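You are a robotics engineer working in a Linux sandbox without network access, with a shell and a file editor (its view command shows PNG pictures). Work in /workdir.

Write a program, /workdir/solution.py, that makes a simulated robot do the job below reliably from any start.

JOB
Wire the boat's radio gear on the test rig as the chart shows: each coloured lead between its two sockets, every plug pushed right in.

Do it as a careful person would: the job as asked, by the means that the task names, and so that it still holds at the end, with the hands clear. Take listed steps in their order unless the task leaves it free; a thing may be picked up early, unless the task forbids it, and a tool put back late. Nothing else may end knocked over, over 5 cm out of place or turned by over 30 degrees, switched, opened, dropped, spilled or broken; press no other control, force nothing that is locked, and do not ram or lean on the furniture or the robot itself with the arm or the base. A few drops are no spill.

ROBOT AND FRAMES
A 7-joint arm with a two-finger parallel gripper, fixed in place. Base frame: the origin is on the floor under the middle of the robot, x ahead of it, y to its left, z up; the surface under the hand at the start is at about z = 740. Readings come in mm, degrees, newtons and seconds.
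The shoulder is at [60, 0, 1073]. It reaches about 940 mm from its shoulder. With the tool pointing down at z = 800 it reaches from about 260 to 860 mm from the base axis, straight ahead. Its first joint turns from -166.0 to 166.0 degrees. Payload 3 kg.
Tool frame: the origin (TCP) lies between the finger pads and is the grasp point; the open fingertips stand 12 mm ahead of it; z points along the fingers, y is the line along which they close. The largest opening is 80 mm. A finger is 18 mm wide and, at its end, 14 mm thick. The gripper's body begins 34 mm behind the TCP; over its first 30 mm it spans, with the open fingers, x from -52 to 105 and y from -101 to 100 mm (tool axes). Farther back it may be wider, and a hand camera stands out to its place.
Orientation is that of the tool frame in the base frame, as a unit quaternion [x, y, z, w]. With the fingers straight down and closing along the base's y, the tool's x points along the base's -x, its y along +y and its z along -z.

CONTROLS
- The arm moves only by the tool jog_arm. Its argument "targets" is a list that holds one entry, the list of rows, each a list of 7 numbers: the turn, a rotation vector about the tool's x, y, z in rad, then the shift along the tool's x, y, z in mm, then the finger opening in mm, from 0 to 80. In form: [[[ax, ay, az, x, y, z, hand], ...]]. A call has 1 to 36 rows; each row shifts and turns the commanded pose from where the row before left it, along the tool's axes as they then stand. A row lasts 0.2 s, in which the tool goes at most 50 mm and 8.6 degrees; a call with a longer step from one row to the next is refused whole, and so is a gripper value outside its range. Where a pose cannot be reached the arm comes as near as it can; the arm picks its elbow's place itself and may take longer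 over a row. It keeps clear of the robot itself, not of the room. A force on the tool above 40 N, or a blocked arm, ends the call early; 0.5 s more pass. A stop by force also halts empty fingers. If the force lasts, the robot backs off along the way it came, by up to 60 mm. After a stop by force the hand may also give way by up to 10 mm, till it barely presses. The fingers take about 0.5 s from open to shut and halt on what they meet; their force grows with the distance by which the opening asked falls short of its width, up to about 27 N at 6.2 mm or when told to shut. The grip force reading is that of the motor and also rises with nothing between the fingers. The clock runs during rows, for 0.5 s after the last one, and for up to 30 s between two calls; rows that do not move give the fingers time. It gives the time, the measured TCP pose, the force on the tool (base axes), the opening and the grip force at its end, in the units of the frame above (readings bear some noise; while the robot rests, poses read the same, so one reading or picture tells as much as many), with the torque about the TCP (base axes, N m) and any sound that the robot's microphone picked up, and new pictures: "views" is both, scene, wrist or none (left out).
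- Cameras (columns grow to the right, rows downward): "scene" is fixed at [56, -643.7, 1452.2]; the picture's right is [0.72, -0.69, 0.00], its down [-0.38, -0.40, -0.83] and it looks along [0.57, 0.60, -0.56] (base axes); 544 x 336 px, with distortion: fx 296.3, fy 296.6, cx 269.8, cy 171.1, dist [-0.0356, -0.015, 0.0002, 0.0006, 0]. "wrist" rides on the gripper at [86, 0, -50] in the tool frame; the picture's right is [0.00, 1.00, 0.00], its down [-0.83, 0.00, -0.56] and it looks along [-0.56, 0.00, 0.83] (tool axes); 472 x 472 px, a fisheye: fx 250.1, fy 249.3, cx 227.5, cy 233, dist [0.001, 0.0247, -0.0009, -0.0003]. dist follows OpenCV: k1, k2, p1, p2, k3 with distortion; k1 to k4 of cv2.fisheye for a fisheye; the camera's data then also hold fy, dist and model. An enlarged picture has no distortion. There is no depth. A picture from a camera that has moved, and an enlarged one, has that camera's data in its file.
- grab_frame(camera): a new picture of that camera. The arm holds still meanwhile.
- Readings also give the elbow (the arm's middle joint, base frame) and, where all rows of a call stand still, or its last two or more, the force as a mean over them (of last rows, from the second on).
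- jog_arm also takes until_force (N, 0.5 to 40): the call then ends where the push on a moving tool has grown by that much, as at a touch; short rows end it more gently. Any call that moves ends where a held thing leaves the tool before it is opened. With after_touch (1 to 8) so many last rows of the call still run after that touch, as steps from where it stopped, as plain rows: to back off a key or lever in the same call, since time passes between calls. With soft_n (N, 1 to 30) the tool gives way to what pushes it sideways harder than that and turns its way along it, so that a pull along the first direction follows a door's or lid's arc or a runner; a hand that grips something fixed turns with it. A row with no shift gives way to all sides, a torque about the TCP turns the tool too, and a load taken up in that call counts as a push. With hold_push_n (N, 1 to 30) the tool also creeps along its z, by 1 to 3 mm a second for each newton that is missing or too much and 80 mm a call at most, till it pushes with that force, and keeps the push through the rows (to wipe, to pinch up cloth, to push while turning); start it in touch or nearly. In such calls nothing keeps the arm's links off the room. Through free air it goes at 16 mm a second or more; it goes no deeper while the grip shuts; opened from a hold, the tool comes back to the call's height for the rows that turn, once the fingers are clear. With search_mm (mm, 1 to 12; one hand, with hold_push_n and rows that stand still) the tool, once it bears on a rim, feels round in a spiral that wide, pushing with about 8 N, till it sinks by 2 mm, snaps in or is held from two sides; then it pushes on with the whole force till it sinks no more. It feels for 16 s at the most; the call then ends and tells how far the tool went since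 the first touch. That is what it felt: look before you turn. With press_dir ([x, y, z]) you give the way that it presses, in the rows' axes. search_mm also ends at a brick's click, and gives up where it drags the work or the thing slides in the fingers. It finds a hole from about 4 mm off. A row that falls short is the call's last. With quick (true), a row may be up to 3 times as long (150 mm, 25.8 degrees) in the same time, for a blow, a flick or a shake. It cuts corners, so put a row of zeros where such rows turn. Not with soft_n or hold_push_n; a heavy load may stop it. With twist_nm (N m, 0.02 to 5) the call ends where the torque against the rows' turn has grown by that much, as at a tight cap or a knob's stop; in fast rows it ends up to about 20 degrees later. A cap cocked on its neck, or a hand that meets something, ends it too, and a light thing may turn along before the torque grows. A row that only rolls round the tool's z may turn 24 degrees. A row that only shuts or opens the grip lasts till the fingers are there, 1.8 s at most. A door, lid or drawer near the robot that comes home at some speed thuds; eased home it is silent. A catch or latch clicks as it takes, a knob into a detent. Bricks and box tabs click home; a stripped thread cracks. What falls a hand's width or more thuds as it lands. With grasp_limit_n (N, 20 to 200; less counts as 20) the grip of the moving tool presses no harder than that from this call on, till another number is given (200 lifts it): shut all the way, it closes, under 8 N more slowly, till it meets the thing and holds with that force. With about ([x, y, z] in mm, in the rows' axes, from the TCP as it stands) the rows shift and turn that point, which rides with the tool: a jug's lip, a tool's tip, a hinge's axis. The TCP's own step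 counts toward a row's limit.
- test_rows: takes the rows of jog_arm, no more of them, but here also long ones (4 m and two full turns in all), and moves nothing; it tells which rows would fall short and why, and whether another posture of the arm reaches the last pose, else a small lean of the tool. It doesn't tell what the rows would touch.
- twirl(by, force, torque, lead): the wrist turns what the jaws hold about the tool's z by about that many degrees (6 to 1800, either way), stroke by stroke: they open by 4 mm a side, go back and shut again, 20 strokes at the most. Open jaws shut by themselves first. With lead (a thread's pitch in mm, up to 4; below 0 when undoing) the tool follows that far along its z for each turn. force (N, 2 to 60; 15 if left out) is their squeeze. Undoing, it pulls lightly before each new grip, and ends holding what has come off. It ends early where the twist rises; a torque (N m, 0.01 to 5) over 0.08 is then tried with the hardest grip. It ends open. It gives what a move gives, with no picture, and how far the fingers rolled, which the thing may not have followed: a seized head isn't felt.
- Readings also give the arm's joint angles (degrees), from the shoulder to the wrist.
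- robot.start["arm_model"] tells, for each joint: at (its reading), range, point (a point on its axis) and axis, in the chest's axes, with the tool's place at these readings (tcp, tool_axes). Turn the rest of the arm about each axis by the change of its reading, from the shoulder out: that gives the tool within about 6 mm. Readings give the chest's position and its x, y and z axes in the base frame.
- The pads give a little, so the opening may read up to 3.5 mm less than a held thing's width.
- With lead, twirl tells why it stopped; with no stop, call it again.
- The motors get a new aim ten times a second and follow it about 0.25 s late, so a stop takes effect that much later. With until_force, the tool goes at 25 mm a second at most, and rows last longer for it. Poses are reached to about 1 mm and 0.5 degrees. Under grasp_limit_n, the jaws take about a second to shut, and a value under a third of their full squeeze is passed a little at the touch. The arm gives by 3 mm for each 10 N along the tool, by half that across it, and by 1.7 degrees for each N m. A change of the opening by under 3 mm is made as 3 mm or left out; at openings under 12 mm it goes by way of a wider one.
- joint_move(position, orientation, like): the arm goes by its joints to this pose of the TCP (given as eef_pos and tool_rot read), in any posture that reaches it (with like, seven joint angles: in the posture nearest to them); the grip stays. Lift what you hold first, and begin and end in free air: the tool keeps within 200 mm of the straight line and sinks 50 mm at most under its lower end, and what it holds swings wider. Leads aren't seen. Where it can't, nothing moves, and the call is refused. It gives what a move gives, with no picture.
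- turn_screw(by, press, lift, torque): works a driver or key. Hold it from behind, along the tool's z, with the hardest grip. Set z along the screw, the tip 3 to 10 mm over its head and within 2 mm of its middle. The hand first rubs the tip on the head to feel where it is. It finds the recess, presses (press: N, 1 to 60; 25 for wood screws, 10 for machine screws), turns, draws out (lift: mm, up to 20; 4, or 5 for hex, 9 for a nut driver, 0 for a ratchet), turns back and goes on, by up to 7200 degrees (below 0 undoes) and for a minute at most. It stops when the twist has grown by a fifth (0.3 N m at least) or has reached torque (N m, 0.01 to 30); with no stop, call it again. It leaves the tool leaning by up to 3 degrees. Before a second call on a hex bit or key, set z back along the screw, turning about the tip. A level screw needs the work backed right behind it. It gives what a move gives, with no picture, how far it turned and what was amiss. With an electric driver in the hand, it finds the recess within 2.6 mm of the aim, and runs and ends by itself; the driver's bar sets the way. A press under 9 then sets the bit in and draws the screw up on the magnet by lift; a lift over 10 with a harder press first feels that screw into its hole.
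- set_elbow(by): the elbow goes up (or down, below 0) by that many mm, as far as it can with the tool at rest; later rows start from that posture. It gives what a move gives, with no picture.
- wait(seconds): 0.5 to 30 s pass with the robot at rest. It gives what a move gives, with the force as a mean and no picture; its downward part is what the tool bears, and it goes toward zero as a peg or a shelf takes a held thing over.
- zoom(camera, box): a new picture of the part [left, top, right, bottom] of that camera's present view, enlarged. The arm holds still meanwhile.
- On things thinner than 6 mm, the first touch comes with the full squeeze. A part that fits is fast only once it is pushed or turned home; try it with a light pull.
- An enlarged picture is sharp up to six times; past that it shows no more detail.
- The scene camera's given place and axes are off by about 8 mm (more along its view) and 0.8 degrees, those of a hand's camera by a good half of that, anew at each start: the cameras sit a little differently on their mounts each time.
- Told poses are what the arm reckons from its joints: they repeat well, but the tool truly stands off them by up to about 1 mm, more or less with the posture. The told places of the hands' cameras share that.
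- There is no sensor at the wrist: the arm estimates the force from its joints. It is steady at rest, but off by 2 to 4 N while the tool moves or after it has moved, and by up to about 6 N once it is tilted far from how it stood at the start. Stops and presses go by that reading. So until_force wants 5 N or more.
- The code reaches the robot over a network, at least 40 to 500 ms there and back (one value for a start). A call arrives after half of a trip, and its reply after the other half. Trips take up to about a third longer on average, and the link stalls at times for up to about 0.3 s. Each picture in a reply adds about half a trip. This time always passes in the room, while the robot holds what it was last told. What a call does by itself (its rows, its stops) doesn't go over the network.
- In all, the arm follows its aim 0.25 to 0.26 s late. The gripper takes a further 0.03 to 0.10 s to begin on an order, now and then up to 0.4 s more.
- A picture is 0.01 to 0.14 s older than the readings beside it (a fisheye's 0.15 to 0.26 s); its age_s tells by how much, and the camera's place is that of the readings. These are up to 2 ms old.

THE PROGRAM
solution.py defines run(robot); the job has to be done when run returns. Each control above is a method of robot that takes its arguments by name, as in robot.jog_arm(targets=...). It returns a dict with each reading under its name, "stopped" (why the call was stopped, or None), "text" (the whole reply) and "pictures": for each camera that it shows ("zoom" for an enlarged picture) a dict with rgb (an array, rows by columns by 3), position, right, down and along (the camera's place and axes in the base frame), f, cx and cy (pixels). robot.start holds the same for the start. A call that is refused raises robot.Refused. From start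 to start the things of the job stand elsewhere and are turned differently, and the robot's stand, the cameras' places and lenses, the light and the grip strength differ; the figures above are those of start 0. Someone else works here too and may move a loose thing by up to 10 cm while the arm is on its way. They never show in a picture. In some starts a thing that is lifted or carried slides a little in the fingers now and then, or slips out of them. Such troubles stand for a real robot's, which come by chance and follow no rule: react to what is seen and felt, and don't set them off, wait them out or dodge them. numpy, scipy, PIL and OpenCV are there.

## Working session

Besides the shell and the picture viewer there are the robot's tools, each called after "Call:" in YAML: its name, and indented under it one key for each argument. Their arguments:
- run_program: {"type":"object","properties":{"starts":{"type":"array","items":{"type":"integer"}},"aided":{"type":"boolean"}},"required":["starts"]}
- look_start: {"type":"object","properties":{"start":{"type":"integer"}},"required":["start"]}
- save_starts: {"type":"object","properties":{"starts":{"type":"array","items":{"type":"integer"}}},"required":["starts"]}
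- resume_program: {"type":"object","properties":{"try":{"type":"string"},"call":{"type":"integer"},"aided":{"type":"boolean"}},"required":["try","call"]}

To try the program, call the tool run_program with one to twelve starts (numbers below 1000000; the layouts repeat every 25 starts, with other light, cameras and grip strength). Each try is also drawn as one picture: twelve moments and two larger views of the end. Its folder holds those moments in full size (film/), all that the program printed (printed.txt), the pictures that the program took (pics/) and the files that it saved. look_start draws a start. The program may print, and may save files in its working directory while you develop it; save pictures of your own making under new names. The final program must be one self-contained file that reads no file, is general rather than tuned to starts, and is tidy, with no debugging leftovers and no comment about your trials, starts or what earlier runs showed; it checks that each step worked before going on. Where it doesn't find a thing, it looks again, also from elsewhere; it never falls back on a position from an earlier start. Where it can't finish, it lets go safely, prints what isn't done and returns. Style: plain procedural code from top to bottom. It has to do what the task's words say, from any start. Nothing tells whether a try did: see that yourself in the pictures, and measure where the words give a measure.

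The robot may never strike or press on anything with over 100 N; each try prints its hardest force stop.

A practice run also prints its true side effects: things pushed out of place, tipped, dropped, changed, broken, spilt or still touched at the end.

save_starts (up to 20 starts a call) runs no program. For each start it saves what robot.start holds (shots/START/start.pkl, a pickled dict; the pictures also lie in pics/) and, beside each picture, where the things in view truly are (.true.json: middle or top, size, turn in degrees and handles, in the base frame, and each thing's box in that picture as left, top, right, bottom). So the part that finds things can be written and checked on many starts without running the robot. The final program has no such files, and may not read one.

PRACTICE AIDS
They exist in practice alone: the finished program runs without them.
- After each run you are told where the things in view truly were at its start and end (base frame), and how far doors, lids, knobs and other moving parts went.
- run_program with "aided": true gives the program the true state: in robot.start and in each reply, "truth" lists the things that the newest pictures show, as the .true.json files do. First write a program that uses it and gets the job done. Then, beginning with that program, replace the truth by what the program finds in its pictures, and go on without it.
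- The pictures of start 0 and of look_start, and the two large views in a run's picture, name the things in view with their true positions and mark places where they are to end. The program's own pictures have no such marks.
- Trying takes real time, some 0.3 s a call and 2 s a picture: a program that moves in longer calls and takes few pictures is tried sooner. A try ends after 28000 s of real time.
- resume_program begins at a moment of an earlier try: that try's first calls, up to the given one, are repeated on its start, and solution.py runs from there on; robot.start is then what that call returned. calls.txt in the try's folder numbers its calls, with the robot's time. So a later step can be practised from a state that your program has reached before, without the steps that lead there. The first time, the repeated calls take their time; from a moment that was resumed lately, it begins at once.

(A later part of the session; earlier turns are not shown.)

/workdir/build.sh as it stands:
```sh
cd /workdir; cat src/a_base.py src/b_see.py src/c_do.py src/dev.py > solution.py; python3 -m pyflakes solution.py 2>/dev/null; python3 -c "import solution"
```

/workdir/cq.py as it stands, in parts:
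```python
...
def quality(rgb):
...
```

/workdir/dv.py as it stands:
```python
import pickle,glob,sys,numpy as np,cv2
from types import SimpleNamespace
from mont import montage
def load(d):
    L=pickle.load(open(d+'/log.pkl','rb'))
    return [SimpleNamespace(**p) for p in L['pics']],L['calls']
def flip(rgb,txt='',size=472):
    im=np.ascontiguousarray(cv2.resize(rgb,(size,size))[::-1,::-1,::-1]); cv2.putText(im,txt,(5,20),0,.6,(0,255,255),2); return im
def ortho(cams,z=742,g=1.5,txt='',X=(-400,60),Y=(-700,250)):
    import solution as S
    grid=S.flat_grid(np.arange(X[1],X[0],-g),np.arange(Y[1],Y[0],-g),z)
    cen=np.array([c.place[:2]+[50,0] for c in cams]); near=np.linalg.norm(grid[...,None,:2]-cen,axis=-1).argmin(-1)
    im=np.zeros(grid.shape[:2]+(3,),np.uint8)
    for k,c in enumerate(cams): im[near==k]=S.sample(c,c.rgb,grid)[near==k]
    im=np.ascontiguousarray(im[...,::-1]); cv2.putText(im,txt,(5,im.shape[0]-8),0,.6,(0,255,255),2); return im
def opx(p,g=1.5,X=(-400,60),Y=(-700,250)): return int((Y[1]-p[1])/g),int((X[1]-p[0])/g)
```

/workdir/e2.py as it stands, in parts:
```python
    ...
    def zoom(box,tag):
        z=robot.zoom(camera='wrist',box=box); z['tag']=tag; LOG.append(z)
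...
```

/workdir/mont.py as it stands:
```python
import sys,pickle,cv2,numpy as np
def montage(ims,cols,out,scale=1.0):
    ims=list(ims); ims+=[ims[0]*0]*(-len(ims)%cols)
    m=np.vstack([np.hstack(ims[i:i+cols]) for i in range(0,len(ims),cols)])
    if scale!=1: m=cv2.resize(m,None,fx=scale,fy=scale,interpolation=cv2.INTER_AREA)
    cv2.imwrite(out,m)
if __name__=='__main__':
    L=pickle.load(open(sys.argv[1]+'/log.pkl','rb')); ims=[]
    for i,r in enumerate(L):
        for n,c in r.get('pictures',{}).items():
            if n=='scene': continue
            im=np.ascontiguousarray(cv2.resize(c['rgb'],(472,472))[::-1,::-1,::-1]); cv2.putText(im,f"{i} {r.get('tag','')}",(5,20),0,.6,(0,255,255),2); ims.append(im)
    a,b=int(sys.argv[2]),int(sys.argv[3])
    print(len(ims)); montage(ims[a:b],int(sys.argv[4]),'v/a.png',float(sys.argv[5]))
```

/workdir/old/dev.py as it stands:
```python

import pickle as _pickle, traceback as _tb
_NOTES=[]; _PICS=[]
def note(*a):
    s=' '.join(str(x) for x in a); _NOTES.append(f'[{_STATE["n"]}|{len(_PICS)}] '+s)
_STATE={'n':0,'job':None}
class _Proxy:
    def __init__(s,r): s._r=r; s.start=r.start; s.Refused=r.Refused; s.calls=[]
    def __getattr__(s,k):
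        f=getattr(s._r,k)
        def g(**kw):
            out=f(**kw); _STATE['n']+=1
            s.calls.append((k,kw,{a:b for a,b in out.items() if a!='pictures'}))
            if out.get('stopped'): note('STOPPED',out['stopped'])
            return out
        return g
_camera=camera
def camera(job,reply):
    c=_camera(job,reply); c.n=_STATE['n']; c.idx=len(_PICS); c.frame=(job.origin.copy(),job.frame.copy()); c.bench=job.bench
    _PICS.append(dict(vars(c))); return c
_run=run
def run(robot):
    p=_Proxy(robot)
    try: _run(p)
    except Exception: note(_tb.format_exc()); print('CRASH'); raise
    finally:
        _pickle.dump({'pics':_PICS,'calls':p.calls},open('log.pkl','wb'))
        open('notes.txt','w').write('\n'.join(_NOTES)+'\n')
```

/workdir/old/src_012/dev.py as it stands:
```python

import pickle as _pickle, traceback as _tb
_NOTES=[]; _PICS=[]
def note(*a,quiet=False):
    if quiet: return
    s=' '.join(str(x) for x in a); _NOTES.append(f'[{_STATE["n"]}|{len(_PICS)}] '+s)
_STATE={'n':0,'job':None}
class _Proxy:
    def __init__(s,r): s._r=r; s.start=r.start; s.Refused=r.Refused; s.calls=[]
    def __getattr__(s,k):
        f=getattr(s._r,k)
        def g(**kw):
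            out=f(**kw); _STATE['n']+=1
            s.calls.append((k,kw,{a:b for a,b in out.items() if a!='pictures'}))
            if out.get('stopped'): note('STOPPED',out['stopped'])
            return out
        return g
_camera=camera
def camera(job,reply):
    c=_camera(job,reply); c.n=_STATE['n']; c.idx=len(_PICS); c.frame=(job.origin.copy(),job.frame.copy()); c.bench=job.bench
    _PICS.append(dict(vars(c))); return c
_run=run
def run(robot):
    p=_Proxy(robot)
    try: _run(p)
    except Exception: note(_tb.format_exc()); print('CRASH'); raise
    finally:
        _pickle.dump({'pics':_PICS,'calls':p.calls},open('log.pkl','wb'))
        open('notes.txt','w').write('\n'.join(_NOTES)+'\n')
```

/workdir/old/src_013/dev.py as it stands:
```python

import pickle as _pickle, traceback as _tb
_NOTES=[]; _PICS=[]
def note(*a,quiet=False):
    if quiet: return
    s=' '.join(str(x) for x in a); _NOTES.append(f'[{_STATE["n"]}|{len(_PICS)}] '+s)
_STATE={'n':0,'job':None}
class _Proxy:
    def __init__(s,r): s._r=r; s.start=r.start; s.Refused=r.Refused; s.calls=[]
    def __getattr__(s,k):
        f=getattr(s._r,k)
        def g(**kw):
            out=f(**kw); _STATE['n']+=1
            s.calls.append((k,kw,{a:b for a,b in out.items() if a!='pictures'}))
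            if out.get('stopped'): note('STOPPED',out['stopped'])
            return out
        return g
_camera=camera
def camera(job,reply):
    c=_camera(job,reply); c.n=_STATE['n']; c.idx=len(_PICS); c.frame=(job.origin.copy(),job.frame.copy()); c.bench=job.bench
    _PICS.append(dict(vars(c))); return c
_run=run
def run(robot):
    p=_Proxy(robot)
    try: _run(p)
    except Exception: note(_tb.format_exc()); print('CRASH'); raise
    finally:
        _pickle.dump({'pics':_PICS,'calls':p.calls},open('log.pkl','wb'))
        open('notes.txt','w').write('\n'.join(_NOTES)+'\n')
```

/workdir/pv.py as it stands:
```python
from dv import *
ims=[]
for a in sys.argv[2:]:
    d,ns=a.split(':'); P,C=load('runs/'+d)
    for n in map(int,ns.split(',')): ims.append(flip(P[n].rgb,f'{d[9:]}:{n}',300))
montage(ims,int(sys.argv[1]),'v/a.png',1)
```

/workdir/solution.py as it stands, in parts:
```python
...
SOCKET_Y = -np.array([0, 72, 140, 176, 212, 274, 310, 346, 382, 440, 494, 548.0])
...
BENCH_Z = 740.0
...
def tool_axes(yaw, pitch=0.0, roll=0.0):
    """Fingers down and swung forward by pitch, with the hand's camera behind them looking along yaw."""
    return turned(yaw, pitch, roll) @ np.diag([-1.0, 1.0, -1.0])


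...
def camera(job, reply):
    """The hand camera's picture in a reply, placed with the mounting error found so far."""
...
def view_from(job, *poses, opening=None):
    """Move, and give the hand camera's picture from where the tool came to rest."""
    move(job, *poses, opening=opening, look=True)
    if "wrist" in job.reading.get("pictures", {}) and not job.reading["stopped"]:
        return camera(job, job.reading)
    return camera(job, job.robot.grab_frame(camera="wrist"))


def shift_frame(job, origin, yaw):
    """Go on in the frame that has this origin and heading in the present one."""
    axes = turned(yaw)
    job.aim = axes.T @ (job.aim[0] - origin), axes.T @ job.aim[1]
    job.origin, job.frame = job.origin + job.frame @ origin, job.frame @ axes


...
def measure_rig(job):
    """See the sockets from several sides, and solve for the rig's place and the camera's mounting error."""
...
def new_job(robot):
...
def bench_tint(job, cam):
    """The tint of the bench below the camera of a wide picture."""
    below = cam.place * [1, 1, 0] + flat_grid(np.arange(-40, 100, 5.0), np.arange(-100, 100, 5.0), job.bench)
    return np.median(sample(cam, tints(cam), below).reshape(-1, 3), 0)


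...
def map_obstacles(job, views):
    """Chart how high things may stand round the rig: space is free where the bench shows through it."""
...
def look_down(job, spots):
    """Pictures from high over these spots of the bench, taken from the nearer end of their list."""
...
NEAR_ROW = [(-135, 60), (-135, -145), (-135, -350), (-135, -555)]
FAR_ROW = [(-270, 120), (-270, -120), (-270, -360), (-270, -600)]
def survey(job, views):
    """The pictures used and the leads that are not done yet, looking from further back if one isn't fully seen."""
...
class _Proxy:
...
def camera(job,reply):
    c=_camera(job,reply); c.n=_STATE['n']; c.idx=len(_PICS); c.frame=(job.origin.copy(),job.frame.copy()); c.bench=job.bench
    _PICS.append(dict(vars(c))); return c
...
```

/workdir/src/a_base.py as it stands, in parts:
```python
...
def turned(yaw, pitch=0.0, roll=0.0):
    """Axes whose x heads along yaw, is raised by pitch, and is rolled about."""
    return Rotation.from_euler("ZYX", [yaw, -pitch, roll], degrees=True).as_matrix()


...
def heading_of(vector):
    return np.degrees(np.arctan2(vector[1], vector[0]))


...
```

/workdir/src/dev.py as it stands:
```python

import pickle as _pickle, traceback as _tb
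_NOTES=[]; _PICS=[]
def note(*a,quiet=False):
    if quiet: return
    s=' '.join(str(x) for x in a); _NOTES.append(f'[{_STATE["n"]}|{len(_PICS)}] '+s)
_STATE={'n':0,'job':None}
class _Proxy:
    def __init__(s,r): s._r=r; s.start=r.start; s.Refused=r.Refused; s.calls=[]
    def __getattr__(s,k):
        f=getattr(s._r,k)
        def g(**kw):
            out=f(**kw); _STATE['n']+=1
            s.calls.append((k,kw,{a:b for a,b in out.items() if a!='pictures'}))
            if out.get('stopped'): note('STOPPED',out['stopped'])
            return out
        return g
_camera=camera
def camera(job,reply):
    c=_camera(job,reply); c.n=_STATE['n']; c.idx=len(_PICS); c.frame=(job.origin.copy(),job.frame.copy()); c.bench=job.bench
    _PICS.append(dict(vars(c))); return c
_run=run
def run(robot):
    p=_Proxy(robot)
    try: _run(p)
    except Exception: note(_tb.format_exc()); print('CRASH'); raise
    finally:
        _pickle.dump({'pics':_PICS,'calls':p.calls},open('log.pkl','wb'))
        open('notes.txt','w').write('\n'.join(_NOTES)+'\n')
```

Call:
save_starts:
  starts: [119,120,121,122,123,124,125,126,127,128,129,130,131,132,133,134,135,136,137,138]

```text
shots/119: start.pkl, pics/000_scene.true.json, pics/000_wrist.true.json
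shots/120: start.pkl, pics/000_scene.true.json, pics/000_wrist.true.json
shots/121: start.pkl, pics/000_scene.true.json, pics/000_wrist.true.json
shots/122: start.pkl, pics/000_scene.true.json, pics/000_wrist.true.json
shots/123: start.pkl, pics/000_scene.true.json, pics/000_wrist.true.json
shots/124: start.pkl, pics/000_scene.true.json, pics/000_wrist.true.json
shots/125: start.pkl, pics/000_scene.true.json, pics/000_wrist.true.json
shots/126: start.pkl, pics/000_scene.true.json, pics/000_wrist.true.json
shots/127: start.pkl, pics/000_scene.true.json, pics/000_wrist.true.json
shots/128: start.pkl, pics/000_scene.true.json, pics/000_wrist.true.json
shots/129: start.pkl, pics/000_scene.true.json, pics/000_wrist.true.json
shots/130: start.pkl, pics/000_scene.true.json, pics/000_wrist.true.json
shots/131: start.pkl, pics/000_scene.true.json, pics/000_wrist.true.json
shots/132: start.pkl, pics/000_scene.true.json, pics/000_wrist.true.json
shots/133: start.pkl, pics/000_scene.true.json, pics/000_wrist.true.json
shots/134: start.pkl, pics/000_scene.true.json, pics/000_wrist.true.json
shots/135: start.pkl, pics/000_scene.true.json, pics/000_wrist.true.json
shots/136: start.pkl, pics/000_scene.true.json, pics/000_wrist.true.json
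shots/137: start.pkl, pics/000_scene.true.json, pics/000_wrist.true.json
shots/138: start.pkl, pics/000_scene.true.json, pics/000_wrist.true.json
```

Call:
save_starts:
  starts: [139,140,141,142,143,144,145,146,147,148,149,150,151,152,153,154,155,156,157,158]

```text
shots/139: start.pkl, pics/000_scene.true.json, pics/000_wrist.true.json
shots/140: start.pkl, pics/000_scene.true.json, pics/000_wrist.true.json
shots/141: start.pkl, pics/000_scene.true.json, pics/000_wrist.true.json
shots/142: start.pkl, pics/000_scene.true.json, pics/000_wrist.true.json
shots/143: start.pkl, pics/000_scene.true.json, pics/000_wrist.true.json
shots/144: start.pkl, pics/000_scene.true.json, pics/000_wrist.true.json
shots/145: start.pkl, pics/000_scene.true.json, pics/000_wrist.true.json
shots/146: start.pkl, pics/000_scene.true.json, pics/000_wrist.true.json
shots/147: start.pkl, pics/000_scene.true.json, pics/000_wrist.true.json
shots/148: start.pkl, pics/000_scene.true.json, pics/000_wrist.true.json
shots/149: start.pkl, pics/000_scene.true.json, pics/000_wrist.true.json
shots/150: start.pkl, pics/000_scene.true.json, pics/000_wrist.true.json
shots/151: start.pkl, pics/000_scene.true.json, pics/000_wrist.true.json
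shots/152: start.pkl, pics/000_scene.true.json, pics/000_wrist.true.json
shots/153: start.pkl, pics/000_scene.true.json, pics/000_wrist.true.json
shots/154: start.pkl, pics/000_scene.true.json, pics/000_wrist.true.json
shots/155: start.pkl, pics/000_scene.true.json, pics/000_wrist.true.json
shots/156: start.pkl, pics/000_scene.true.json, pics/000_wrist.true.json
shots/157: start.pkl, pics/000_scene.true.json, pics/000_wrist.true.json
shots/158: start.pkl, pics/000_scene.true.json, pics/000_wrist.true.json
```

Call:
save_starts:
  starts: [159,160,161,162,163,164,165,166,167,168,169,170,171,172,173,174,175,176,177,178]

```text
shots/159: start.pkl, pics/000_scene.true.json, pics/000_wrist.true.json
shots/160: start.pkl, pics/000_scene.true.json, pics/000_wrist.true.json
shots/161: start.pkl, pics/000_scene.true.json, pics/000_wrist.true.json
shots/162: start.pkl, pics/000_scene.true.json, pics/000_wrist.true.json
shots/163: start.pkl, pics/000_scene.true.json, pics/000_wrist.true.json
shots/164: start.pkl, pics/000_scene.true.json, pics/000_wrist.true.json
shots/165: start.pkl, pics/000_scene.true.json, pics/000_wrist.true.json
shots/166: start.pkl, pics/000_scene.true.json, pics/000_wrist.true.json
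shots/167: start.pkl, pics/000_scene.true.json, pics/000_wrist.true.json
shots/168: start.pkl, pics/000_scene.true.json, pics/000_wrist.true.json
shots/169: start.pkl, pics/000_scene.true.json, pics/000_wrist.true.json
shots/170: start.pkl, pics/000_scene.true.json, pics/000_wrist.true.json
shots/171: start.pkl, pics/000_scene.true.json, pics/000_wrist.true.json
shots/172: start.pkl, pics/000_scene.true.json, pics/000_wrist.true.json
shots/173: start.pkl, pics/000_scene.true.json, pics/000_wrist.true.json
shots/174: start.pkl, pics/000_scene.true.json, pics/000_wrist.true.json
shots/175: start.pkl, pics/000_scene.true.json, pics/000_wrist.true.json
shots/176: start.pkl, pics/000_scene.true.json, pics/000_wrist.true.json
shots/177: start.pkl, pics/000_scene.true.json, pics/000_wrist.true.json
shots/178: start.pkl, pics/000_scene.true.json, pics/000_wrist.true.json
```

```bash
cd /workdir && cat > cq2.py <<'EOF'
import pickle,glob,numpy as np,cv2,sys
from mont import montage
def spec(rgb):
    g=np.sqrt(cv2.cvtColor(rgb,cv2.COLOR_RGB2GRAY).astype(np.float32)+4)
    out=[]
    def grad(s):
        b=cv2.GaussianBlur(g,(0,0),s) if s else g; return np.hypot(cv2.Sobel(b,cv2.CV_32F,1,0),cv2.Sobel(b,cv2.CV_32F,0,1))
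    a,b=grad(0),grad(1.6)
    box=np.zeros(g.shape,bool); box[280:345,85:150]=box[280:345,310:375]=1
    top=(b>np.percentile(b[box],90))&box&(b>=cv2.dilate(b,np.ones((3,3)))*.95)
    return np.median(a[top]/b[top])
R=[];I={}
for f in glob.glob('shots/*/start.pkl'):
    s=pickle.load(open(f,'rb')); rgb=s['pictures']['wrist']['rgb']; k=int(f.split('/')[1]); I[k]=rgb
    from cq import quality
    q=quality(rgb); R.append((k,spec(rgb),q[1],q[2].mean(),np.log(q[2][0]/q[2][1]),np.log(q[2][2]/q[2][1])))
R=np.array(R); print(len(R),R[R[:,0]==60])
for k,n in enumerate(['sharp','noise','bright','r/g','b/g'],1):
    o=R[np.argsort(R[:,k])]; print(n,'med %.2f'%np.median(R[:,k]),'low',' '.join('%d:%.2f'%(r[0],r[k]) for r in o[:9]),'| high',' '.join('%d:%.2f'%(r[0],r[k]) for r in o[-6:]))
ks=[60]+[int(k) for k in R[np.argsort(R[:,1])[:3],0]]+[int(k) for k in R[np.argsort(R[:,3])[[0,1,-1,-2]],0]]+[int(R[R[:,j].argmax(),0]) for j in(2,4,5)]+[int(R[R[:,4].argmin(),0])]
from dv import flip
montage([flip(I[k],str(k),300) for k in ks],4,'v/a.png')
EOF
python3 cq2.py
```

```text
105 [[60.          1.68406105  1.44410539 79.33333333  0.14141165 -0.14994015]]
sharp med 1.93 low 118:1.53 159:1.55 123:1.58 145:1.58 107:1.61 160:1.61 153:1.62 14:1.65 130:1.65 | high 152:2.22 158:2.24 114:2.25 147:2.26 131:2.27 124:2.27
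noise med 1.89 low 123:1.02 145:1.09 110:1.10 172:1.10 118:1.11 19:1.17 139:1.18 21:1.19 112:1.25 | high 168:2.55 105:2.56 138:2.58 156:2.62 15:2.67 23:3.05
bright med 116.00 low 22:62.67 123:65.67 173:68.00 124:76.00 60:79.33 134:79.67 158:82.33 145:83.00 20:84.00 | high 0:179.00 111:180.33 156:183.33 103:184.00 150:184.00 102:188.33
r/g med 0.06 low 122:-0.06 115:-0.05 146:-0.04 1:-0.03 159:-0.02 131:-0.02 165:-0.02 142:-0.02 143:-0.02 | high 169:0.16 136:0.17 173:0.21 124:0.21 130:0.26 22:0.28
b/g med -0.05 low 22:-0.20 144:-0.20 178:-0.18 169:-0.16 158:-0.16 2:-0.15 177:-0.15 19:-0.15 130:-0.15 | high 114:0.03 1:0.04 146:0.05 115:0.06 143:0.06 122:0.06
```

View /workdir/v/a.png

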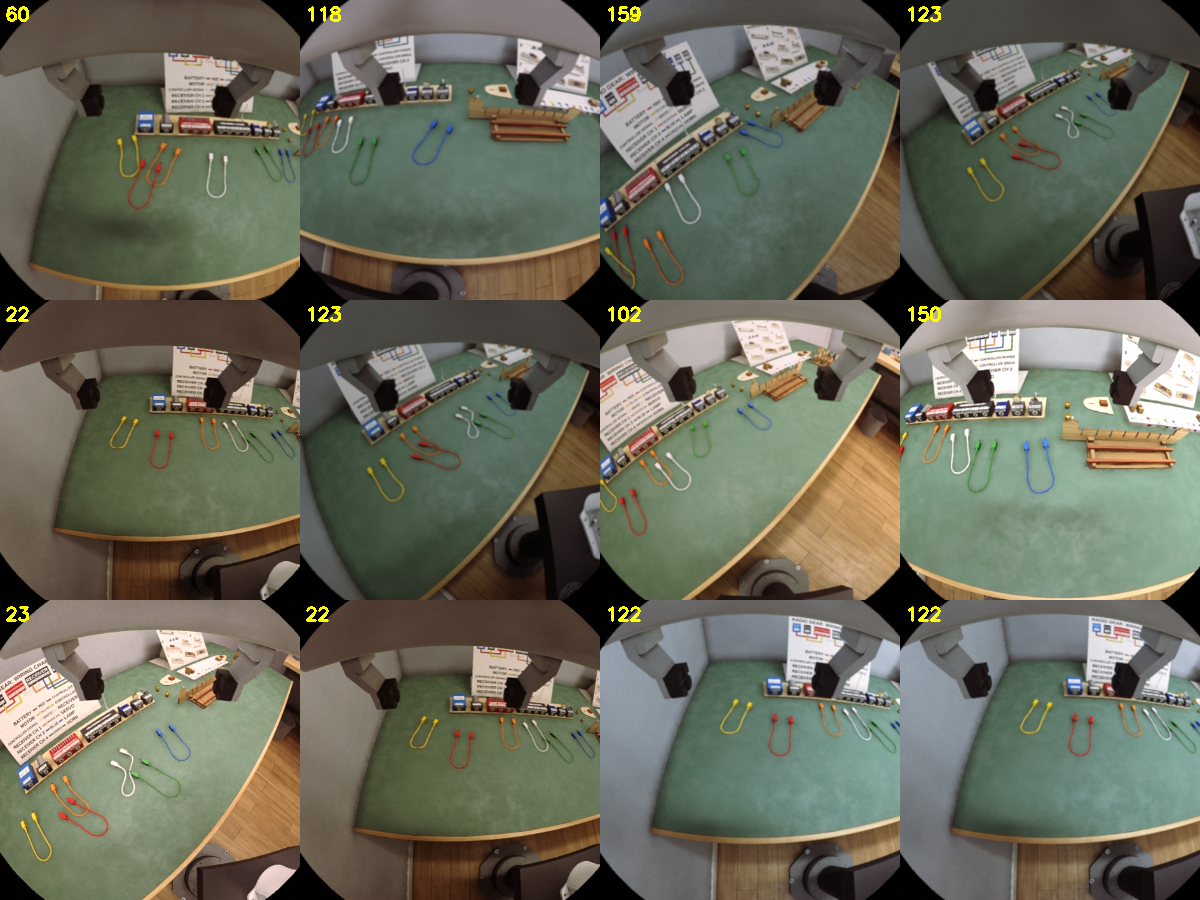

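```bash
cd /workdir && python3 - <<'EOF'
import glob,re,json,numpy as np
R={}
for f in glob.glob('runs/*/notes.txt'):
    m=re.search(r'rig \[(.*?)\] (\S+)',open(f).read())
    if m: R.setdefault(int(re.search(r'start(\d+)',f)[1])%25,[]).append([*map(float,m[1].split()[:2]),float(m[2])])
R={k:np.median(v,0).round(0).tolist() for k,v in sorted(R.items())}; print(R); json.dump(R,open('rigs.json','w'))
t=json.load(open('shots/60/pics/000_scene.true.json')); print([ (x.get('name')) for x in (t if isinstance(t,list) else t.get('things',[]))])
import pickle
P=np.array([[*pickle.load(open(f,'rb'))['eef_pos']] for f in glob.glob('shots/*/start.pkl')]); print(P.min(0),P.max(0))
EOF
```

```text
{0: [743.0, 419.0, 0.0], 1: [742.0, 217.0, -0.0], 2: [478.0, 644.0, 45.0], 3: [335.0, 784.0, 45.0], 4: [335.0, 786.0, 45.0], 5: [743.0, 267.0, 0.0], 6: [336.0, 785.0, 45.0], 7: [743.0, 317.0, 0.0], 8: [742.0, 318.0, 0.0], 9: [335.0, 784.0, 45.0], 10: [742.0, 317.0, -0.0], 11: [743.0, 367.0, -0.0], 12: [743.0, 268.0, -0.0], 13: [742.0, 268.0, 0.0], 14: [742.0, 367.0, 0.0], 15: [743.0, 418.0, -0.0], 16: [742.0, 268.0, 0.0], 17: [406.0, 715.0, 45.0], 18: [743.0, 417.0, -0.0], 19: [821.0, -300.0, -45.0], 20: [477.0, 644.0, 45.0], 21: [743.0, 169.0, -0.0], 22: [744.0, 367.0, 0.0], 23: [372.0, 751.0, 45.0], 24: [744.0, 317.0, -0.0]}
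['red lead', 'red plug', 'red plug', 'yellow lead', 'yellow plug', 'yellow plug', 'white lead', 'white plug', 'white plug', 'orange lead', 'orange plug', 'orange plug', 'blue lead', 'blue plug', 'blue plug', 'green lead']
[ -56.1 -502.7 1027.9] [ 542.2  543.6 1130.3]
```

```bash
cd /workdir && python3 - <<'EOF'
import glob,json,pickle,numpy as np,solution as S
from scipy.spatial.transform import Rotation
R=json.load(open('rigs.json')); out=[]
for f in glob.glob('shots/*/start.pkl'):
    k=int(f.split('/')[1]); s=pickle.load(open(f,'rb')); x,y,a=R[str(k%25)]
    p=S.turned(a).T@(np.array(s['eef_pos'])-[x,y,0]); yaw=S.heading_of(-Rotation.from_quat(s['tool_rot']).as_matrix()[:,0])
    out.append((k,*p.round(),round(yaw),a,round(S.heading_of(s['eef_pos'])),round(np.hypot(*s['eef_pos'][:2]))))
o=np.array(out); print('x',np.percentile(o[:,1],[0,10,50,90,100]),'y',np.percentile(o[:,2],[0,10,50,90,100]),'tool yaw',np.unique(o[:,4]),'bearing-rig',np.percentile(o[:,6]-o[:,5],[0,10,50,90,100]),'radius',np.percentile(o[:,7],[0,10,50,90,100]))
d=np.hypot(o[:,1],o[:,2]+274); print(o[np.argsort(-d)[:8]].astype(int))
EOF
```

```text
x [-577.  -436.6 -339.  -256.8 -205. ] y [-614.  -548.8 -272.    36.6  153. ] tool yaw [0.] bearing-rig [-51.  -35.6   8.   45.   55. ] radius [373.  405.4 485.  542.2 560. ]
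[[  19 -577  -57 1092    0  -45   10  379]
 [ 154 -527   26 1050    0   45   97  436]
 [   9 -548  -33 1101    0   45   94  374]
 [ 120 -414  153 1125    0   45   81  465]
 [   4 -499   45 1116    0   45   96  468]
 [  17 -392  149 1097    0   45   88  544]
 [ 139 -422   93 1084    0    0   55  560]
 [ 124 -394  120 1067    0    0   51  560]]
```

```bash
cd /workdir && python3 - <<'EOF'
import json,pickle
R=json.load(open('rigs.json')); T=[]
for k in (60,118,159,123,145,22,154,120,139,19):
    s=pickle.load(open(f'shots/{k}/start.pkl','rb')); T.append((s['eef_pos'],R[str(k%25)]))
open('src/x4.py','w').write('''

KNOWN = %r


def run(robot):
    p = _Proxy(robot)
    job = new_job(p)
    x, y, yaw = min(KNOWN, key=lambda k: np.linalg.norm(np.subtract(k[0], robot.start["eef_pos"])))[1]
    def tiles():
        for left in (0, 152, 304):
            camera(job, p.zoom(camera="wrist", box=[left, 145, left + 166, 311]))
    home = np.array([*robot.start["eef_pos"][:2], BENCH_Z + 250])
    view_from(job)
    for turn in (0, -50, 50):
        view_from(job, (home, tool_axes(heading_of(home) + turn, 25))); tiles()
    shift_frame(job, np.array([x, y, 0.0]), yaw)
    view_from(job, (np.array([-200, SOCKET_Y[5], BENCH_Z + 230]), tool_axes(0, 20))); tiles()
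    view_from(job, (np.array([-170, SOCKET_Y[5], BENCH_Z + 210]), tool_axes(0, 15)))
    print(measure_rig(job))
    views = look_down(job, NEAR_ROW) + look_down(job, FAR_ROW)
    job.lens = views[0]
    job.shaded_tint = np.median(sorted((bench_tint(job, cam) for cam in views), key=lambda tint: tint[2])[:3], 0)
    map_obstacles(job, views)
    survey(job, views[:4])
    _pickle.dump({'pics':_PICS,'calls':p.calls},open('log.pkl','wb'))
    open('notes.txt','w').write('\\n'.join(_NOTES)+'\\n')
'''%T)
EOF
sh build.sh; cat src/x4.py >> solution.py
```

```text
(no output)
```

Call:
run_program:
  starts: [60,118,159,123,145,22,154,120]
  aided: true

```text
start 60: the program ran to its end; ended at 59 s after 35 calls; force stops 0; side effects: none; picture: runs/026_start60/film.png
truly, at the start (base frame, mm): red lead middle [533.0, 322.0, 743.0]; red plug middle [620.0, 323.0, 746.0], turned -106.0 degrees; red plug middle [606.0, 273.0, 747.0], turned -106.0 degrees; yellow lead middle [631.0, 365.0, 743.0]; yellow plug middle [704.0, 406.0, 746.0], turned -72.0 degrees; yellow plug middle [720.0, 357.0, 746.0], turned -72.0 degrees; white lead middle [560.0, 93.0, 743.0]; white plug middle [647.0, 100.0, 746.0], turned -103.0 degrees; white plug middle [636.0, 49.0, 746.0], turned -103.0 degrees; orange lead middle [602.0, 269.0, 743.0]; orange plug middle [688.0, 257.0, 746.0], turned -116.0 degrees; orange plug middle [666.0, 210.0, 746.0], turned -116.0 degrees; blue lead middle [586.0, -237.0, 743.0]; blue plug middle [669.0, -232.0, 746.0], turned -103.0 degrees; blue plug middle [666.0, -275.0, 746.0], turned -103.0 degrees; green lead middle [597.0, -152.0, 743.0]
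truly, at the end (base frame, mm): red lead middle [533.0, 322.0, 743.0]; red plug middle [620.0, 323.0, 746.0], turned -106.0 degrees; red plug middle [606.0, 273.0, 747.0], turned -106.0 degrees; yellow lead middle [631.0, 365.0, 743.0]; yellow plug middle [704.0, 406.0, 746.0], turned -72.0 degrees; yellow plug middle [720.0, 357.0, 746.0], turned -72.0 degrees; white lead middle [560.0, 93.0, 743.0]; white plug middle [647.0, 100.0, 746.0], turned -103.0 degrees; white plug middle [636.0, 49.0, 746.0], turned -103.0 degrees; orange lead middle [602.0, 269.0, 743.0]; orange plug middle [688.0, 257.0, 746.0], turned -116.0 degrees; orange plug middle [666.0, 210.0, 746.0], turned -116.0 degrees; blue lead middle [586.0, -237.0, 743.0]; blue plug middle [669.0, -232.0, 746.0], turned -103.0 degrees; blue plug middle [666.0, -275.0, 746.0], turned -103.0 degrees; green lead middle [597.0, -152.0, 743.0]
True

start 118: the program ran to its end; ended at 65 s after 35 calls; force stops 0; side effects: none; picture: runs/026_start118/film.png
truly, at the start (base frame, mm): red lead middle [565.0, 375.0, 743.0]; red plug middle [634.0, 427.0, 746.0], turned -69.0 degrees; red plug middle [653.0, 379.0, 746.0], turned -71.0 degrees; yellow lead middle [664.0, 478.0, 743.0]; yellow plug middle [731.0, 534.0, 746.0], turned -67.0 degrees; yellow plug middle [752.0, 486.0, 746.0], turned -67.0 degrees; white lead middle [581.0, 213.0, 743.0]; white plug middle [658.0, 256.0, 746.0], turned -78.0 degrees; white plug middle [669.0, 205.0, 746.0], turned -78.0 degrees; orange lead middle [602.0, 314.0, 743.0]; orange plug middle [686.0, 342.0, 746.0], turned -89.0 degrees; orange plug middle [685.0, 290.0, 746.0], turned -90.0 degrees; blue lead middle [540.0, -100.0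, 743.0]; blue plug middle [627.0, -109.0, 746.0], turned -114.0 degrees; blue plug middle [606.0, -157.0, 746.0], turned -114.0 degrees; green lead middle [479.0, 89.0, 743.0]
truly, at the end (base frame, mm): red lead middle [565.0, 375.0, 743.0]; red plug middle [634.0, 427.0, 746.0], turned -69.0 degrees; red plug middle [653.0, 379.0, 746.0], turned -71.0 degrees; yellow lead middle [664.0, 478.0, 743.0]; yellow plug middle [731.0, 534.0, 746.0], turned -67.0 degrees; yellow plug middle [752.0, 486.0, 746.0], turned -67.0 degrees; white lead middle [581.0, 213.0, 743.0]; white plug middle [658.0, 256.0, 746.0], turned -78.0 degrees; white plug middle [669.0, 205.0, 746.0], turned -78.0 degrees; orange lead middle [602.0, 314.0, 743.0]; orange plug middle [686.0, 342.0, 746.0], turned -89.0 degrees; orange plug middle [685.0, 290.0, 746.0], turned -90.0 degrees; blue lead middle [540.0, -100.0, 743.0]; blue plug middle [627.0, -109.0, 746.0], turned -114.0 degrees; blue plug middle [606.0, -157.0, 746.0], turned -114.0 degrees; green lead middle [479.0, 89.0, 743.0]
True

start 159: the program ran to its end; ended at 55 s after 35 calls; force stops 0; side effects: none; picture: runs/026_start159/film.png
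truly, at the start (base frame, mm): red lead middle [242.0, 706.0, 743.0]; red plug middle [305.0, 767.0, 746.0], turned -63.0 degrees; red plug middle [329.0, 720.0, 746.0], turned -63.0 degrees; yellow lead middle [194.0, 712.0, 744.0]; yellow plug middle [202.0, 799.0, 746.0], turned -23.0 degrees; yellow plug middle [250.0, 779.0, 747.0], turned -23.0 degrees; white lead middle [440.0, 523.0, 743.0]; white plug middle [489.0, 595.0, 746.0], turned -52.0 degrees; white plug middle [521.0, 555.0, 746.0], turned -51.0 degrees; orange lead middle [262.0, 557.0, 743.0]; orange plug middle [311.0, 630.0, 746.0], turned -51.0 degrees; orange plug middle [343.0, 589.0, 746.0], turned -51.0 degrees; blue lead middle [682.0, 287.0, 743.0]; blue plug middle [698.0, 373.0, 746.0], turned -28.0 degrees; blue plug middle [744.0, 349.0, 746.0], turned -28.0 degrees; green lead middle [532.0, 360.0, 743.0]
truly, at the end (base frame, mm): red lead middle [242.0, 706.0, 743.0]; red plug middle [305.0, 767.0, 746.0], turned -63.0 degrees; red plug middle [329.0, 720.0, 746.0], turned -63.0 degrees; yellow lead middle [194.0, 712.0, 744.0]; yellow plug middle [202.0, 799.0, 746.0], turned -23.0 degrees; yellow plug middle [250.0, 779.0, 747.0], turned -23.0 degrees; white lead middle [440.0, 523.0, 743.0]; white plug middle [489.0, 595.0, 746.0], turned -52.0 degrees; white plug middle [521.0, 555.0, 746.0], turned -51.0 degrees; orange lead middle [262.0, 557.0, 743.0]; orange plug middle [311.0, 630.0, 746.0], turned -51.0 degrees; orange plug middle [343.0, 589.0, 746.0], turned -51.0 degrees; blue lead middle [682.0, 287.0, 743.0]; blue plug middle [698.0, 373.0, 746.0], turned -28.0 degrees; blue plug middle [744.0, 349.0, 746.0], turned -28.0 degrees; green lead middle [532.0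, 360.0, 743.0]
True

start 123: the program ran to its end; ended at 64 s after 35 calls; force stops 0; side effects: none; picture: runs/026_start123/film.png
truly, at the start (base frame, mm): red lead middle [287.0, 514.0, 744.0]; red plug middle [292.0, 602.0, 746.0], turned -20.0 degrees; red plug middle [341.0, 584.0, 747.0], turned -20.0 degrees; yellow lead middle [192.0, 673.0, 743.0]; yellow plug middle [237.0, 748.0, 746.0], turned -48.0 degrees; yellow plug middle [272.0, 710.0, 746.0], turned -48.0 degrees; white lead middle [430.0, 417.0, 743.0]; white plug middle [470.0, 464.0, 746.0], turned -26.0 degrees; white plug middle [517.0, 441.0, 746.0], turned -26.0 degrees; orange lead middle [337.0, 579.0, 744.0]; orange plug middle [376.0, 662.0, 746.0], turned -51.0 degrees; orange plug middle [409.0, 621.0, 746.0], turned -51.0 degrees; blue lead middle [538.0, 263.0, 743.0]; blue plug middle [599.0, 325.0, 746.0], turned -62.0 degrees; blue plug middle [624.0, 279.0, 746.0], turned -62.0 degrees; green lead middle [411.0, 313.0, 743.0]
truly, at the end (base frame, mm): red lead middle [287.0, 514.0, 744.0]; red plug middle [292.0, 602.0, 746.0], turned -20.0 degrees; red plug middle [341.0, 584.0, 747.0], turned -20.0 degrees; yellow lead middle [192.0, 673.0, 743.0]; yellow plug middle [237.0, 748.0, 746.0], turned -48.0 degrees; yellow plug middle [272.0, 710.0, 746.0], turned -48.0 degrees; white lead middle [430.0, 417.0, 743.0]; white plug middle [470.0, 464.0, 746.0], turned -26.0 degrees; white plug middle [517.0, 441.0, 746.0], turned -26.0 degrees; orange lead middle [337.0, 579.0, 744.0]; orange plug middle [376.0, 662.0, 746.0], turned -51.0 degrees; orange plug middle [409.0, 621.0, 746.0], turned -51.0 degrees; blue lead middle [538.0,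 263.0, 743.0]; blue plug middle [599.0, 325.0, 746.0], turned -62.0 degrees; blue plug middle [624.0, 279.0, 746.0], turned -62.0 degrees; green lead middle [411.0, 313.0, 743.0]
True

start 145: the program ran to its end; ended at 57 s after 35 calls; force stops 0; side effects: none; picture: runs/026_start145/film.png
truly, at the start (base frame, mm): red lead middle [303.0, 491.0, 743.0]; red plug middle [364.0, 553.0, 746.0], turned -62.0 degrees; red plug middle [389.0, 507.0, 746.0], turned -62.0 degrees; yellow lead middle [373.0, 640.0, 743.0]; yellow plug middle [367.0, 727.0, 746.0], turned -14.0 degrees; yellow plug middle [417.0, 715.0, 746.0], turned -14.0 degrees; white lead middle [501.0, 389.0, 743.0]; white plug middle [531.0, 471.0, 746.0], turned -37.0 degrees; white plug middle [573.0, 440.0, 746.0], turned -37.0 degrees; orange lead middle [411.0, 526.0, 743.0]; orange plug middle [474.0, 587.0, 746.0], turned -63.0 degrees; orange plug middle [498.0, 541.0, 746.0], turned -63.0 degrees; blue lead middle [754.0, 110.0, 743.0]; blue plug middle [798.0, 185.0, 746.0], turned -48.0 degrees; blue plug middle [833.0, 147.0, 746.0], turned -48.0 degrees; green lead middle [543.0, 304.0, 743.0]
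truly, at the end (base frame, mm): red lead middle [303.0, 491.0, 743.0]; red plug middle [364.0, 553.0, 746.0], turned -62.0 degrees; red plug middle [389.0, 507.0, 746.0], turned -62.0 degrees; yellow lead middle [373.0, 640.0, 743.0]; yellow plug middle [367.0, 727.0, 746.0], turned -14.0 degrees; yellow plug middle [417.0, 715.0, 746.0], turned -14.0 degrees; white lead middle [501.0, 389.0, 743.0]; white plug middle [531.0, 471.0, 746.0], turned -37.0 degrees; white plug middle [573.0, 440.0, 746.0], turned -37.0 degrees; orange lead middle [411.0, 526.0, 743.0]; orange plug middle [474.0, 587.0, 746.0], turned -63.0 degrees; orange plug middle [498.0, 541.0, 746.0], turned -63.0 degrees; blue lead middle [754.0, 110.0, 743.0]; blue plug middle [798.0, 185.0, 746.0], turned -48.0 degrees; blue plug middle [833.0, 147.0, 746.0], turned -48.0 degrees; green lead middle [543.0, 304.0, 743.0]
True

start 22: the program ran to its end; ended at 54 s after 35 calls; force stops 0; side effects: none; picture: runs/026_start22/film.png
truly, at the start (base frame, mm): red lead middle [536.0, 367.0, 743.0]; red plug middle [623.0, 377.0, 746.0], turned -100.0 degrees; red plug middle [613.0, 326.0, 746.0], turned -100.0 degrees; yellow lead middle [613.0, 512.0, 743.0]; yellow plug middle [701.0, 509.0, 746.0], turned -109.0 degrees; yellow plug middle [684.0, 460.0, 746.0], turned -109.0 degrees; white lead middle [600.0, 53.0, 744.0]; white plug middle [672.0, 97.0, 746.0], turned -71.0 degrees; white plug middle [689.0, 48.0, 746.0], turned -71.0 degrees; orange lead middle [611.0, 178.0, 743.0]; orange plug middle [696.0, 196.0, 746.0], turned -96.0 degrees; orange plug middle [691.0, 144.0, 746.0], turned -96.0 degrees; blue lead middle [559.0, -207.0, 743.0]; blue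 plug middle [628.0, -154.0, 746.0], turned -70.0 degrees; blue plug middle [646.0, -203.0, 746.0], turned -69.0 degrees; green lead middle [542.0, -51.0, 743.0]
truly, at the end (base frame, mm): red lead middle [536.0, 367.0, 743.0]; red plug middle [623.0, 377.0, 746.0], turned -100.0 degrees; red plug middle [613.0, 326.0, 746.0], turned -100.0 degrees; yellow lead middle [613.0, 512.0, 743.0]; yellow plug middle [701.0, 509.0, 746.0], turned -109.0 degrees; yellow plug middle [684.0, 460.0, 746.0], turned -109.0 degrees; white lead middle [600.0, 53.0, 744.0]; white plug middle [672.0, 97.0, 746.0], turned -71.0 degrees; white plug middle [689.0, 48.0, 746.0], turned -71.0 degrees; orange lead middle [611.0, 178.0, 743.0]; orange plug middle [696.0, 196.0, 746.0], turned -96.0 degrees; orange plug middle [691.0, 144.0, 746.0], turned -96.0 degrees; blue lead middle [559.0, -207.0, 743.0]; blue plug middle [628.0, -154.0, 746.0], turned -70.0 degrees; blue plug middle [646.0, -203.0, 746.0], turned -69.0 degrees; green lead middle [542.0, -51.0, 743.0]
True

start 154: the program ran to its end; ended at 58 s after 35 calls; force stops 0; side effects: none; picture: runs/026_start154/film.png
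truly, at the start (base frame, mm): red lead middle [240.0, 694.0, 743.0]; red plug middle [288.0, 767.0, 746.0], turned -50.0 degrees; yellow lead middle [145.0, 793.0, 743.0]; yellow plug middle [216.0, 845.0, 746.0], turned -71.0 degrees; yellow plug middle [232.0, 796.0, 746.0], turned -71.0 degrees; white lead middle [387.0, 471.0, 744.0]; white plug middle [417.0, 553.0, 747.0], turned -37.0 degrees; white plug middle [458.0, 522.0, 746.0], turned -37.0 degrees; orange lead middle [414.0, 537.0, 743.0]; orange plug middle [427.0, 623.0, 746.0], turned -27.0 degrees; orange plug middle [474.0, 600.0, 746.0], turned -27.0 degrees; blue lead middle [486.0, 315.0, 743.0]; blue plug middle [512.0, 399.0, 746.0], turned -35.0 degrees; blue plug middle [555.0, 369.0, 746.0], turned -35.0 degrees; green lead middle [546.0, 396.0, 743.0]; green plug middle [546.0, 486.0, 746.0], turned -24.0 degrees
truly, at the end (base frame, mm): red lead middle [240.0, 694.0, 743.0]; red plug middle [288.0, 767.0, 746.0], turned -50.0 degrees; red plug middle [321.0, 727.0, 746.0], turned -50.0 degrees; yellow lead middle [145.0, 793.0, 743.0]; yellow plug middle [216.0, 845.0, 746.0], turned -71.0 degrees; yellow plug middle [232.0, 796.0, 746.0], turned -71.0 degrees; white lead middle [387.0, 471.0, 744.0]; white plug middle [417.0, 553.0, 747.0], turned -37.0 degrees; white plug middle [458.0, 522.0, 746.0], turned -37.0 degrees; orange lead middle [414.0, 537.0, 743.0]; orange plug middle [427.0, 623.0, 746.0], turned -27.0 degrees; orange plug middle [474.0, 600.0, 746.0], turned -27.0 degrees; blue lead middle [486.0, 315.0, 743.0]; blue plug middle [512.0, 399.0, 746.0], turned -35.0 degrees; blue plug middle [555.0, 369.0, 746.0], turned -35.0 degrees; green lead middle [546.0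, 396.0, 743.0]
True

start 120: the program ran to its end; ended at 56 s after 35 calls; force stops 0; side effects: none; picture: runs/026_start120/film.png
truly, at the start (base frame, mm): red lead middle [303.0, 491.0, 743.0]; red plug middle [364.0, 553.0, 746.0], turned -62.0 degrees; red plug middle [389.0, 507.0, 746.0], turned -62.0 degrees; yellow lead middle [373.0, 640.0, 743.0]; yellow plug middle [367.0, 727.0, 746.0], turned -14.0 degrees; yellow plug middle [417.0, 715.0, 746.0], turned -14.0 degrees; white lead middle [501.0, 389.0, 743.0]; white plug middle [531.0, 471.0, 746.0], turned -37.0 degrees; white plug middle [573.0, 440.0, 746.0], turned -37.0 degrees; orange lead middle [411.0, 526.0, 743.0]; orange plug middle [474.0, 587.0, 746.0], turned -63.0 degrees; orange plug middle [498.0, 541.0, 746.0], turned -63.0 degrees; blue lead middle [754.0, 110.0, 743.0]; blue plug middle [798.0, 185.0, 746.0], turned -48.0 degrees; blue plug middle [833.0, 147.0, 746.0], turned -48.0 degrees; green lead middle [543.0, 304.0, 743.0]
truly, at the end (base frame, mm): red lead middle [303.0, 491.0, 743.0]; red plug middle [364.0, 553.0, 746.0], turned -62.0 degrees; red plug middle [389.0, 507.0, 746.0], turned -62.0 degrees; yellow lead middle [373.0, 640.0, 743.0]; yellow plug middle [367.0, 727.0, 746.0], turned -14.0 degrees; yellow plug middle [417.0, 715.0, 746.0], turned -14.0 degrees; white lead middle [501.0, 389.0, 743.0]; white plug middle [531.0, 471.0, 746.0], turned -37.0 degrees; white plug middle [573.0, 440.0, 746.0], turned -37.0 degrees; orange lead middle [411.0, 526.0, 743.0]; orange plug middle [474.0, 587.0, 746.0], turned -63.0 degrees; orange plug middle [498.0, 541.0, 746.0], turned -63.0 degrees; blue lead middle [754.0,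 110.0, 743.0]; blue plug middle [798.0, 185.0, 746.0], turned -48.0 degrees; blue plug middle [833.0, 147.0, 746.0], turned -48.0 degrees; green lead middle [543.0, 304.0, 743.0]
True
```

```bash
cd /workdir && for d in runs/026_*; do echo $d; cut -c1-330 $d/notes.txt | sed 's/  */ /g; s/([-0-9]*,[-0-9]*,[-0-9]*|/(/g'; done; python3 pv.py 4 026_start118:1,2,3,4,13,14,15,16 026_start154:9,10,11,12
```

```text
runs/026_start118
[26|26] rig [742.4 418.2 0. ] 0.01 762.9 mount [ 2.72 0.08 -1.33 -0.01 0.06 0.07] 40 0.17
[35|34] SCENE [] r79(0.72)(0.69) y79(0.64)(0.64) w79(0.65)(0.69) o79(0.70)(0.63) b79(0.71)(0.64) g79(0.69)(0.63)
runs/026_start120
[26|26] rig [477.1 644. 0. ] 45.13 763.0 mount [ 0.49 2.11 5.25 0.22 0.2 -0.23] 43 0.19
[35|34] SCENE [] r79(0.75)(0.73) y79(0.68)(0.71) w79(0.79)(0.77) o79(0.77)(0.74) b79(0.73)(0.79) g79(0.82)(0.73)
runs/026_start123
[26|26] rig [371.5 749.5 0. ] 45.1 762.8 mount [-1.63 2.37 -5.12 -0.25 0.02 0.32] 40 0.17
[35|34] SCENE [] r79(0.71)(0.68) y79(0.62)(0.60) w79(0.75)(0.72) o79(0.70)(0.66) b79(0.73)(0.69) g79(0.71)(0.51)
runs/026_start145
[26|26] rig [477.5 643.3 0. ] 45.13 762.9 mount [ -1.53 2.79 -13.65 -0.2 0.39 0.13] 38 0.22
[35|34] SCENE [] r79(0.69)(0.69) y79(0.64)(0.63) w79(0.73)(0.76) o79(0.68)(0.68) b79(0.74)(0.72) g79(0.74)(0.65)
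runs/026_start154
[26|26] rig [336.1 786. 0. ] 44.96 762.9 mount [ 4.13 2.5 -2.89 0.25 0.01 0.3 ] 41 0.25
[35|34] SCENE [] r79(0.75)(0.74) y79(0.69)(0.69) w79(0.74)(0.75) o79(0.72)(0.69) b79(0.76)(0.77) g79(0.76)(0.73)
runs/026_start159
[26|26] rig [336.7 785.2 0. ] 45.07 763.0 mount [-1.41 2.45 6.65 0.13 0.23 -0.2 ] 42 0.15
[35|34] SCENE [] r79(0.71)(0.71) y79(0.65)(0.67) w79(0.68)(0.68) o79(0.73)(0.65) b79(0.69)(0.70) g79(0.73)(0.73)
runs/026_start22
[26|26] rig [742.7 368. 0. ] 0.02 762.4 mount [-1.510e+00 -1.000e-02 -1.385e+01 1.800e-01 -5.400e-01 4.100e-01] 45 0.26
[35|34] SCENE [] r79(0.76)(0.76) y79(0.66)(0.65) w79(0.79)(0.78) o79(0.72)(0.70) b79(0.77)(0.80) g79(0.72)(0.75)
runs/026_start60
[26|26] rig [743. 318.2 0. ] 0.06 762.9 mount [ 2.26 7.72 -6.86 -0.52 -0.08 -0.5 ] 40 0.21
[35|34] SCENE [] r79(0.76)(0.70) y79(0.65)(0.63) w79(0.76)(0.75) o79(0.74)(0.77) b79(0.73)(0.70) g79(0.76)(0.73)
```

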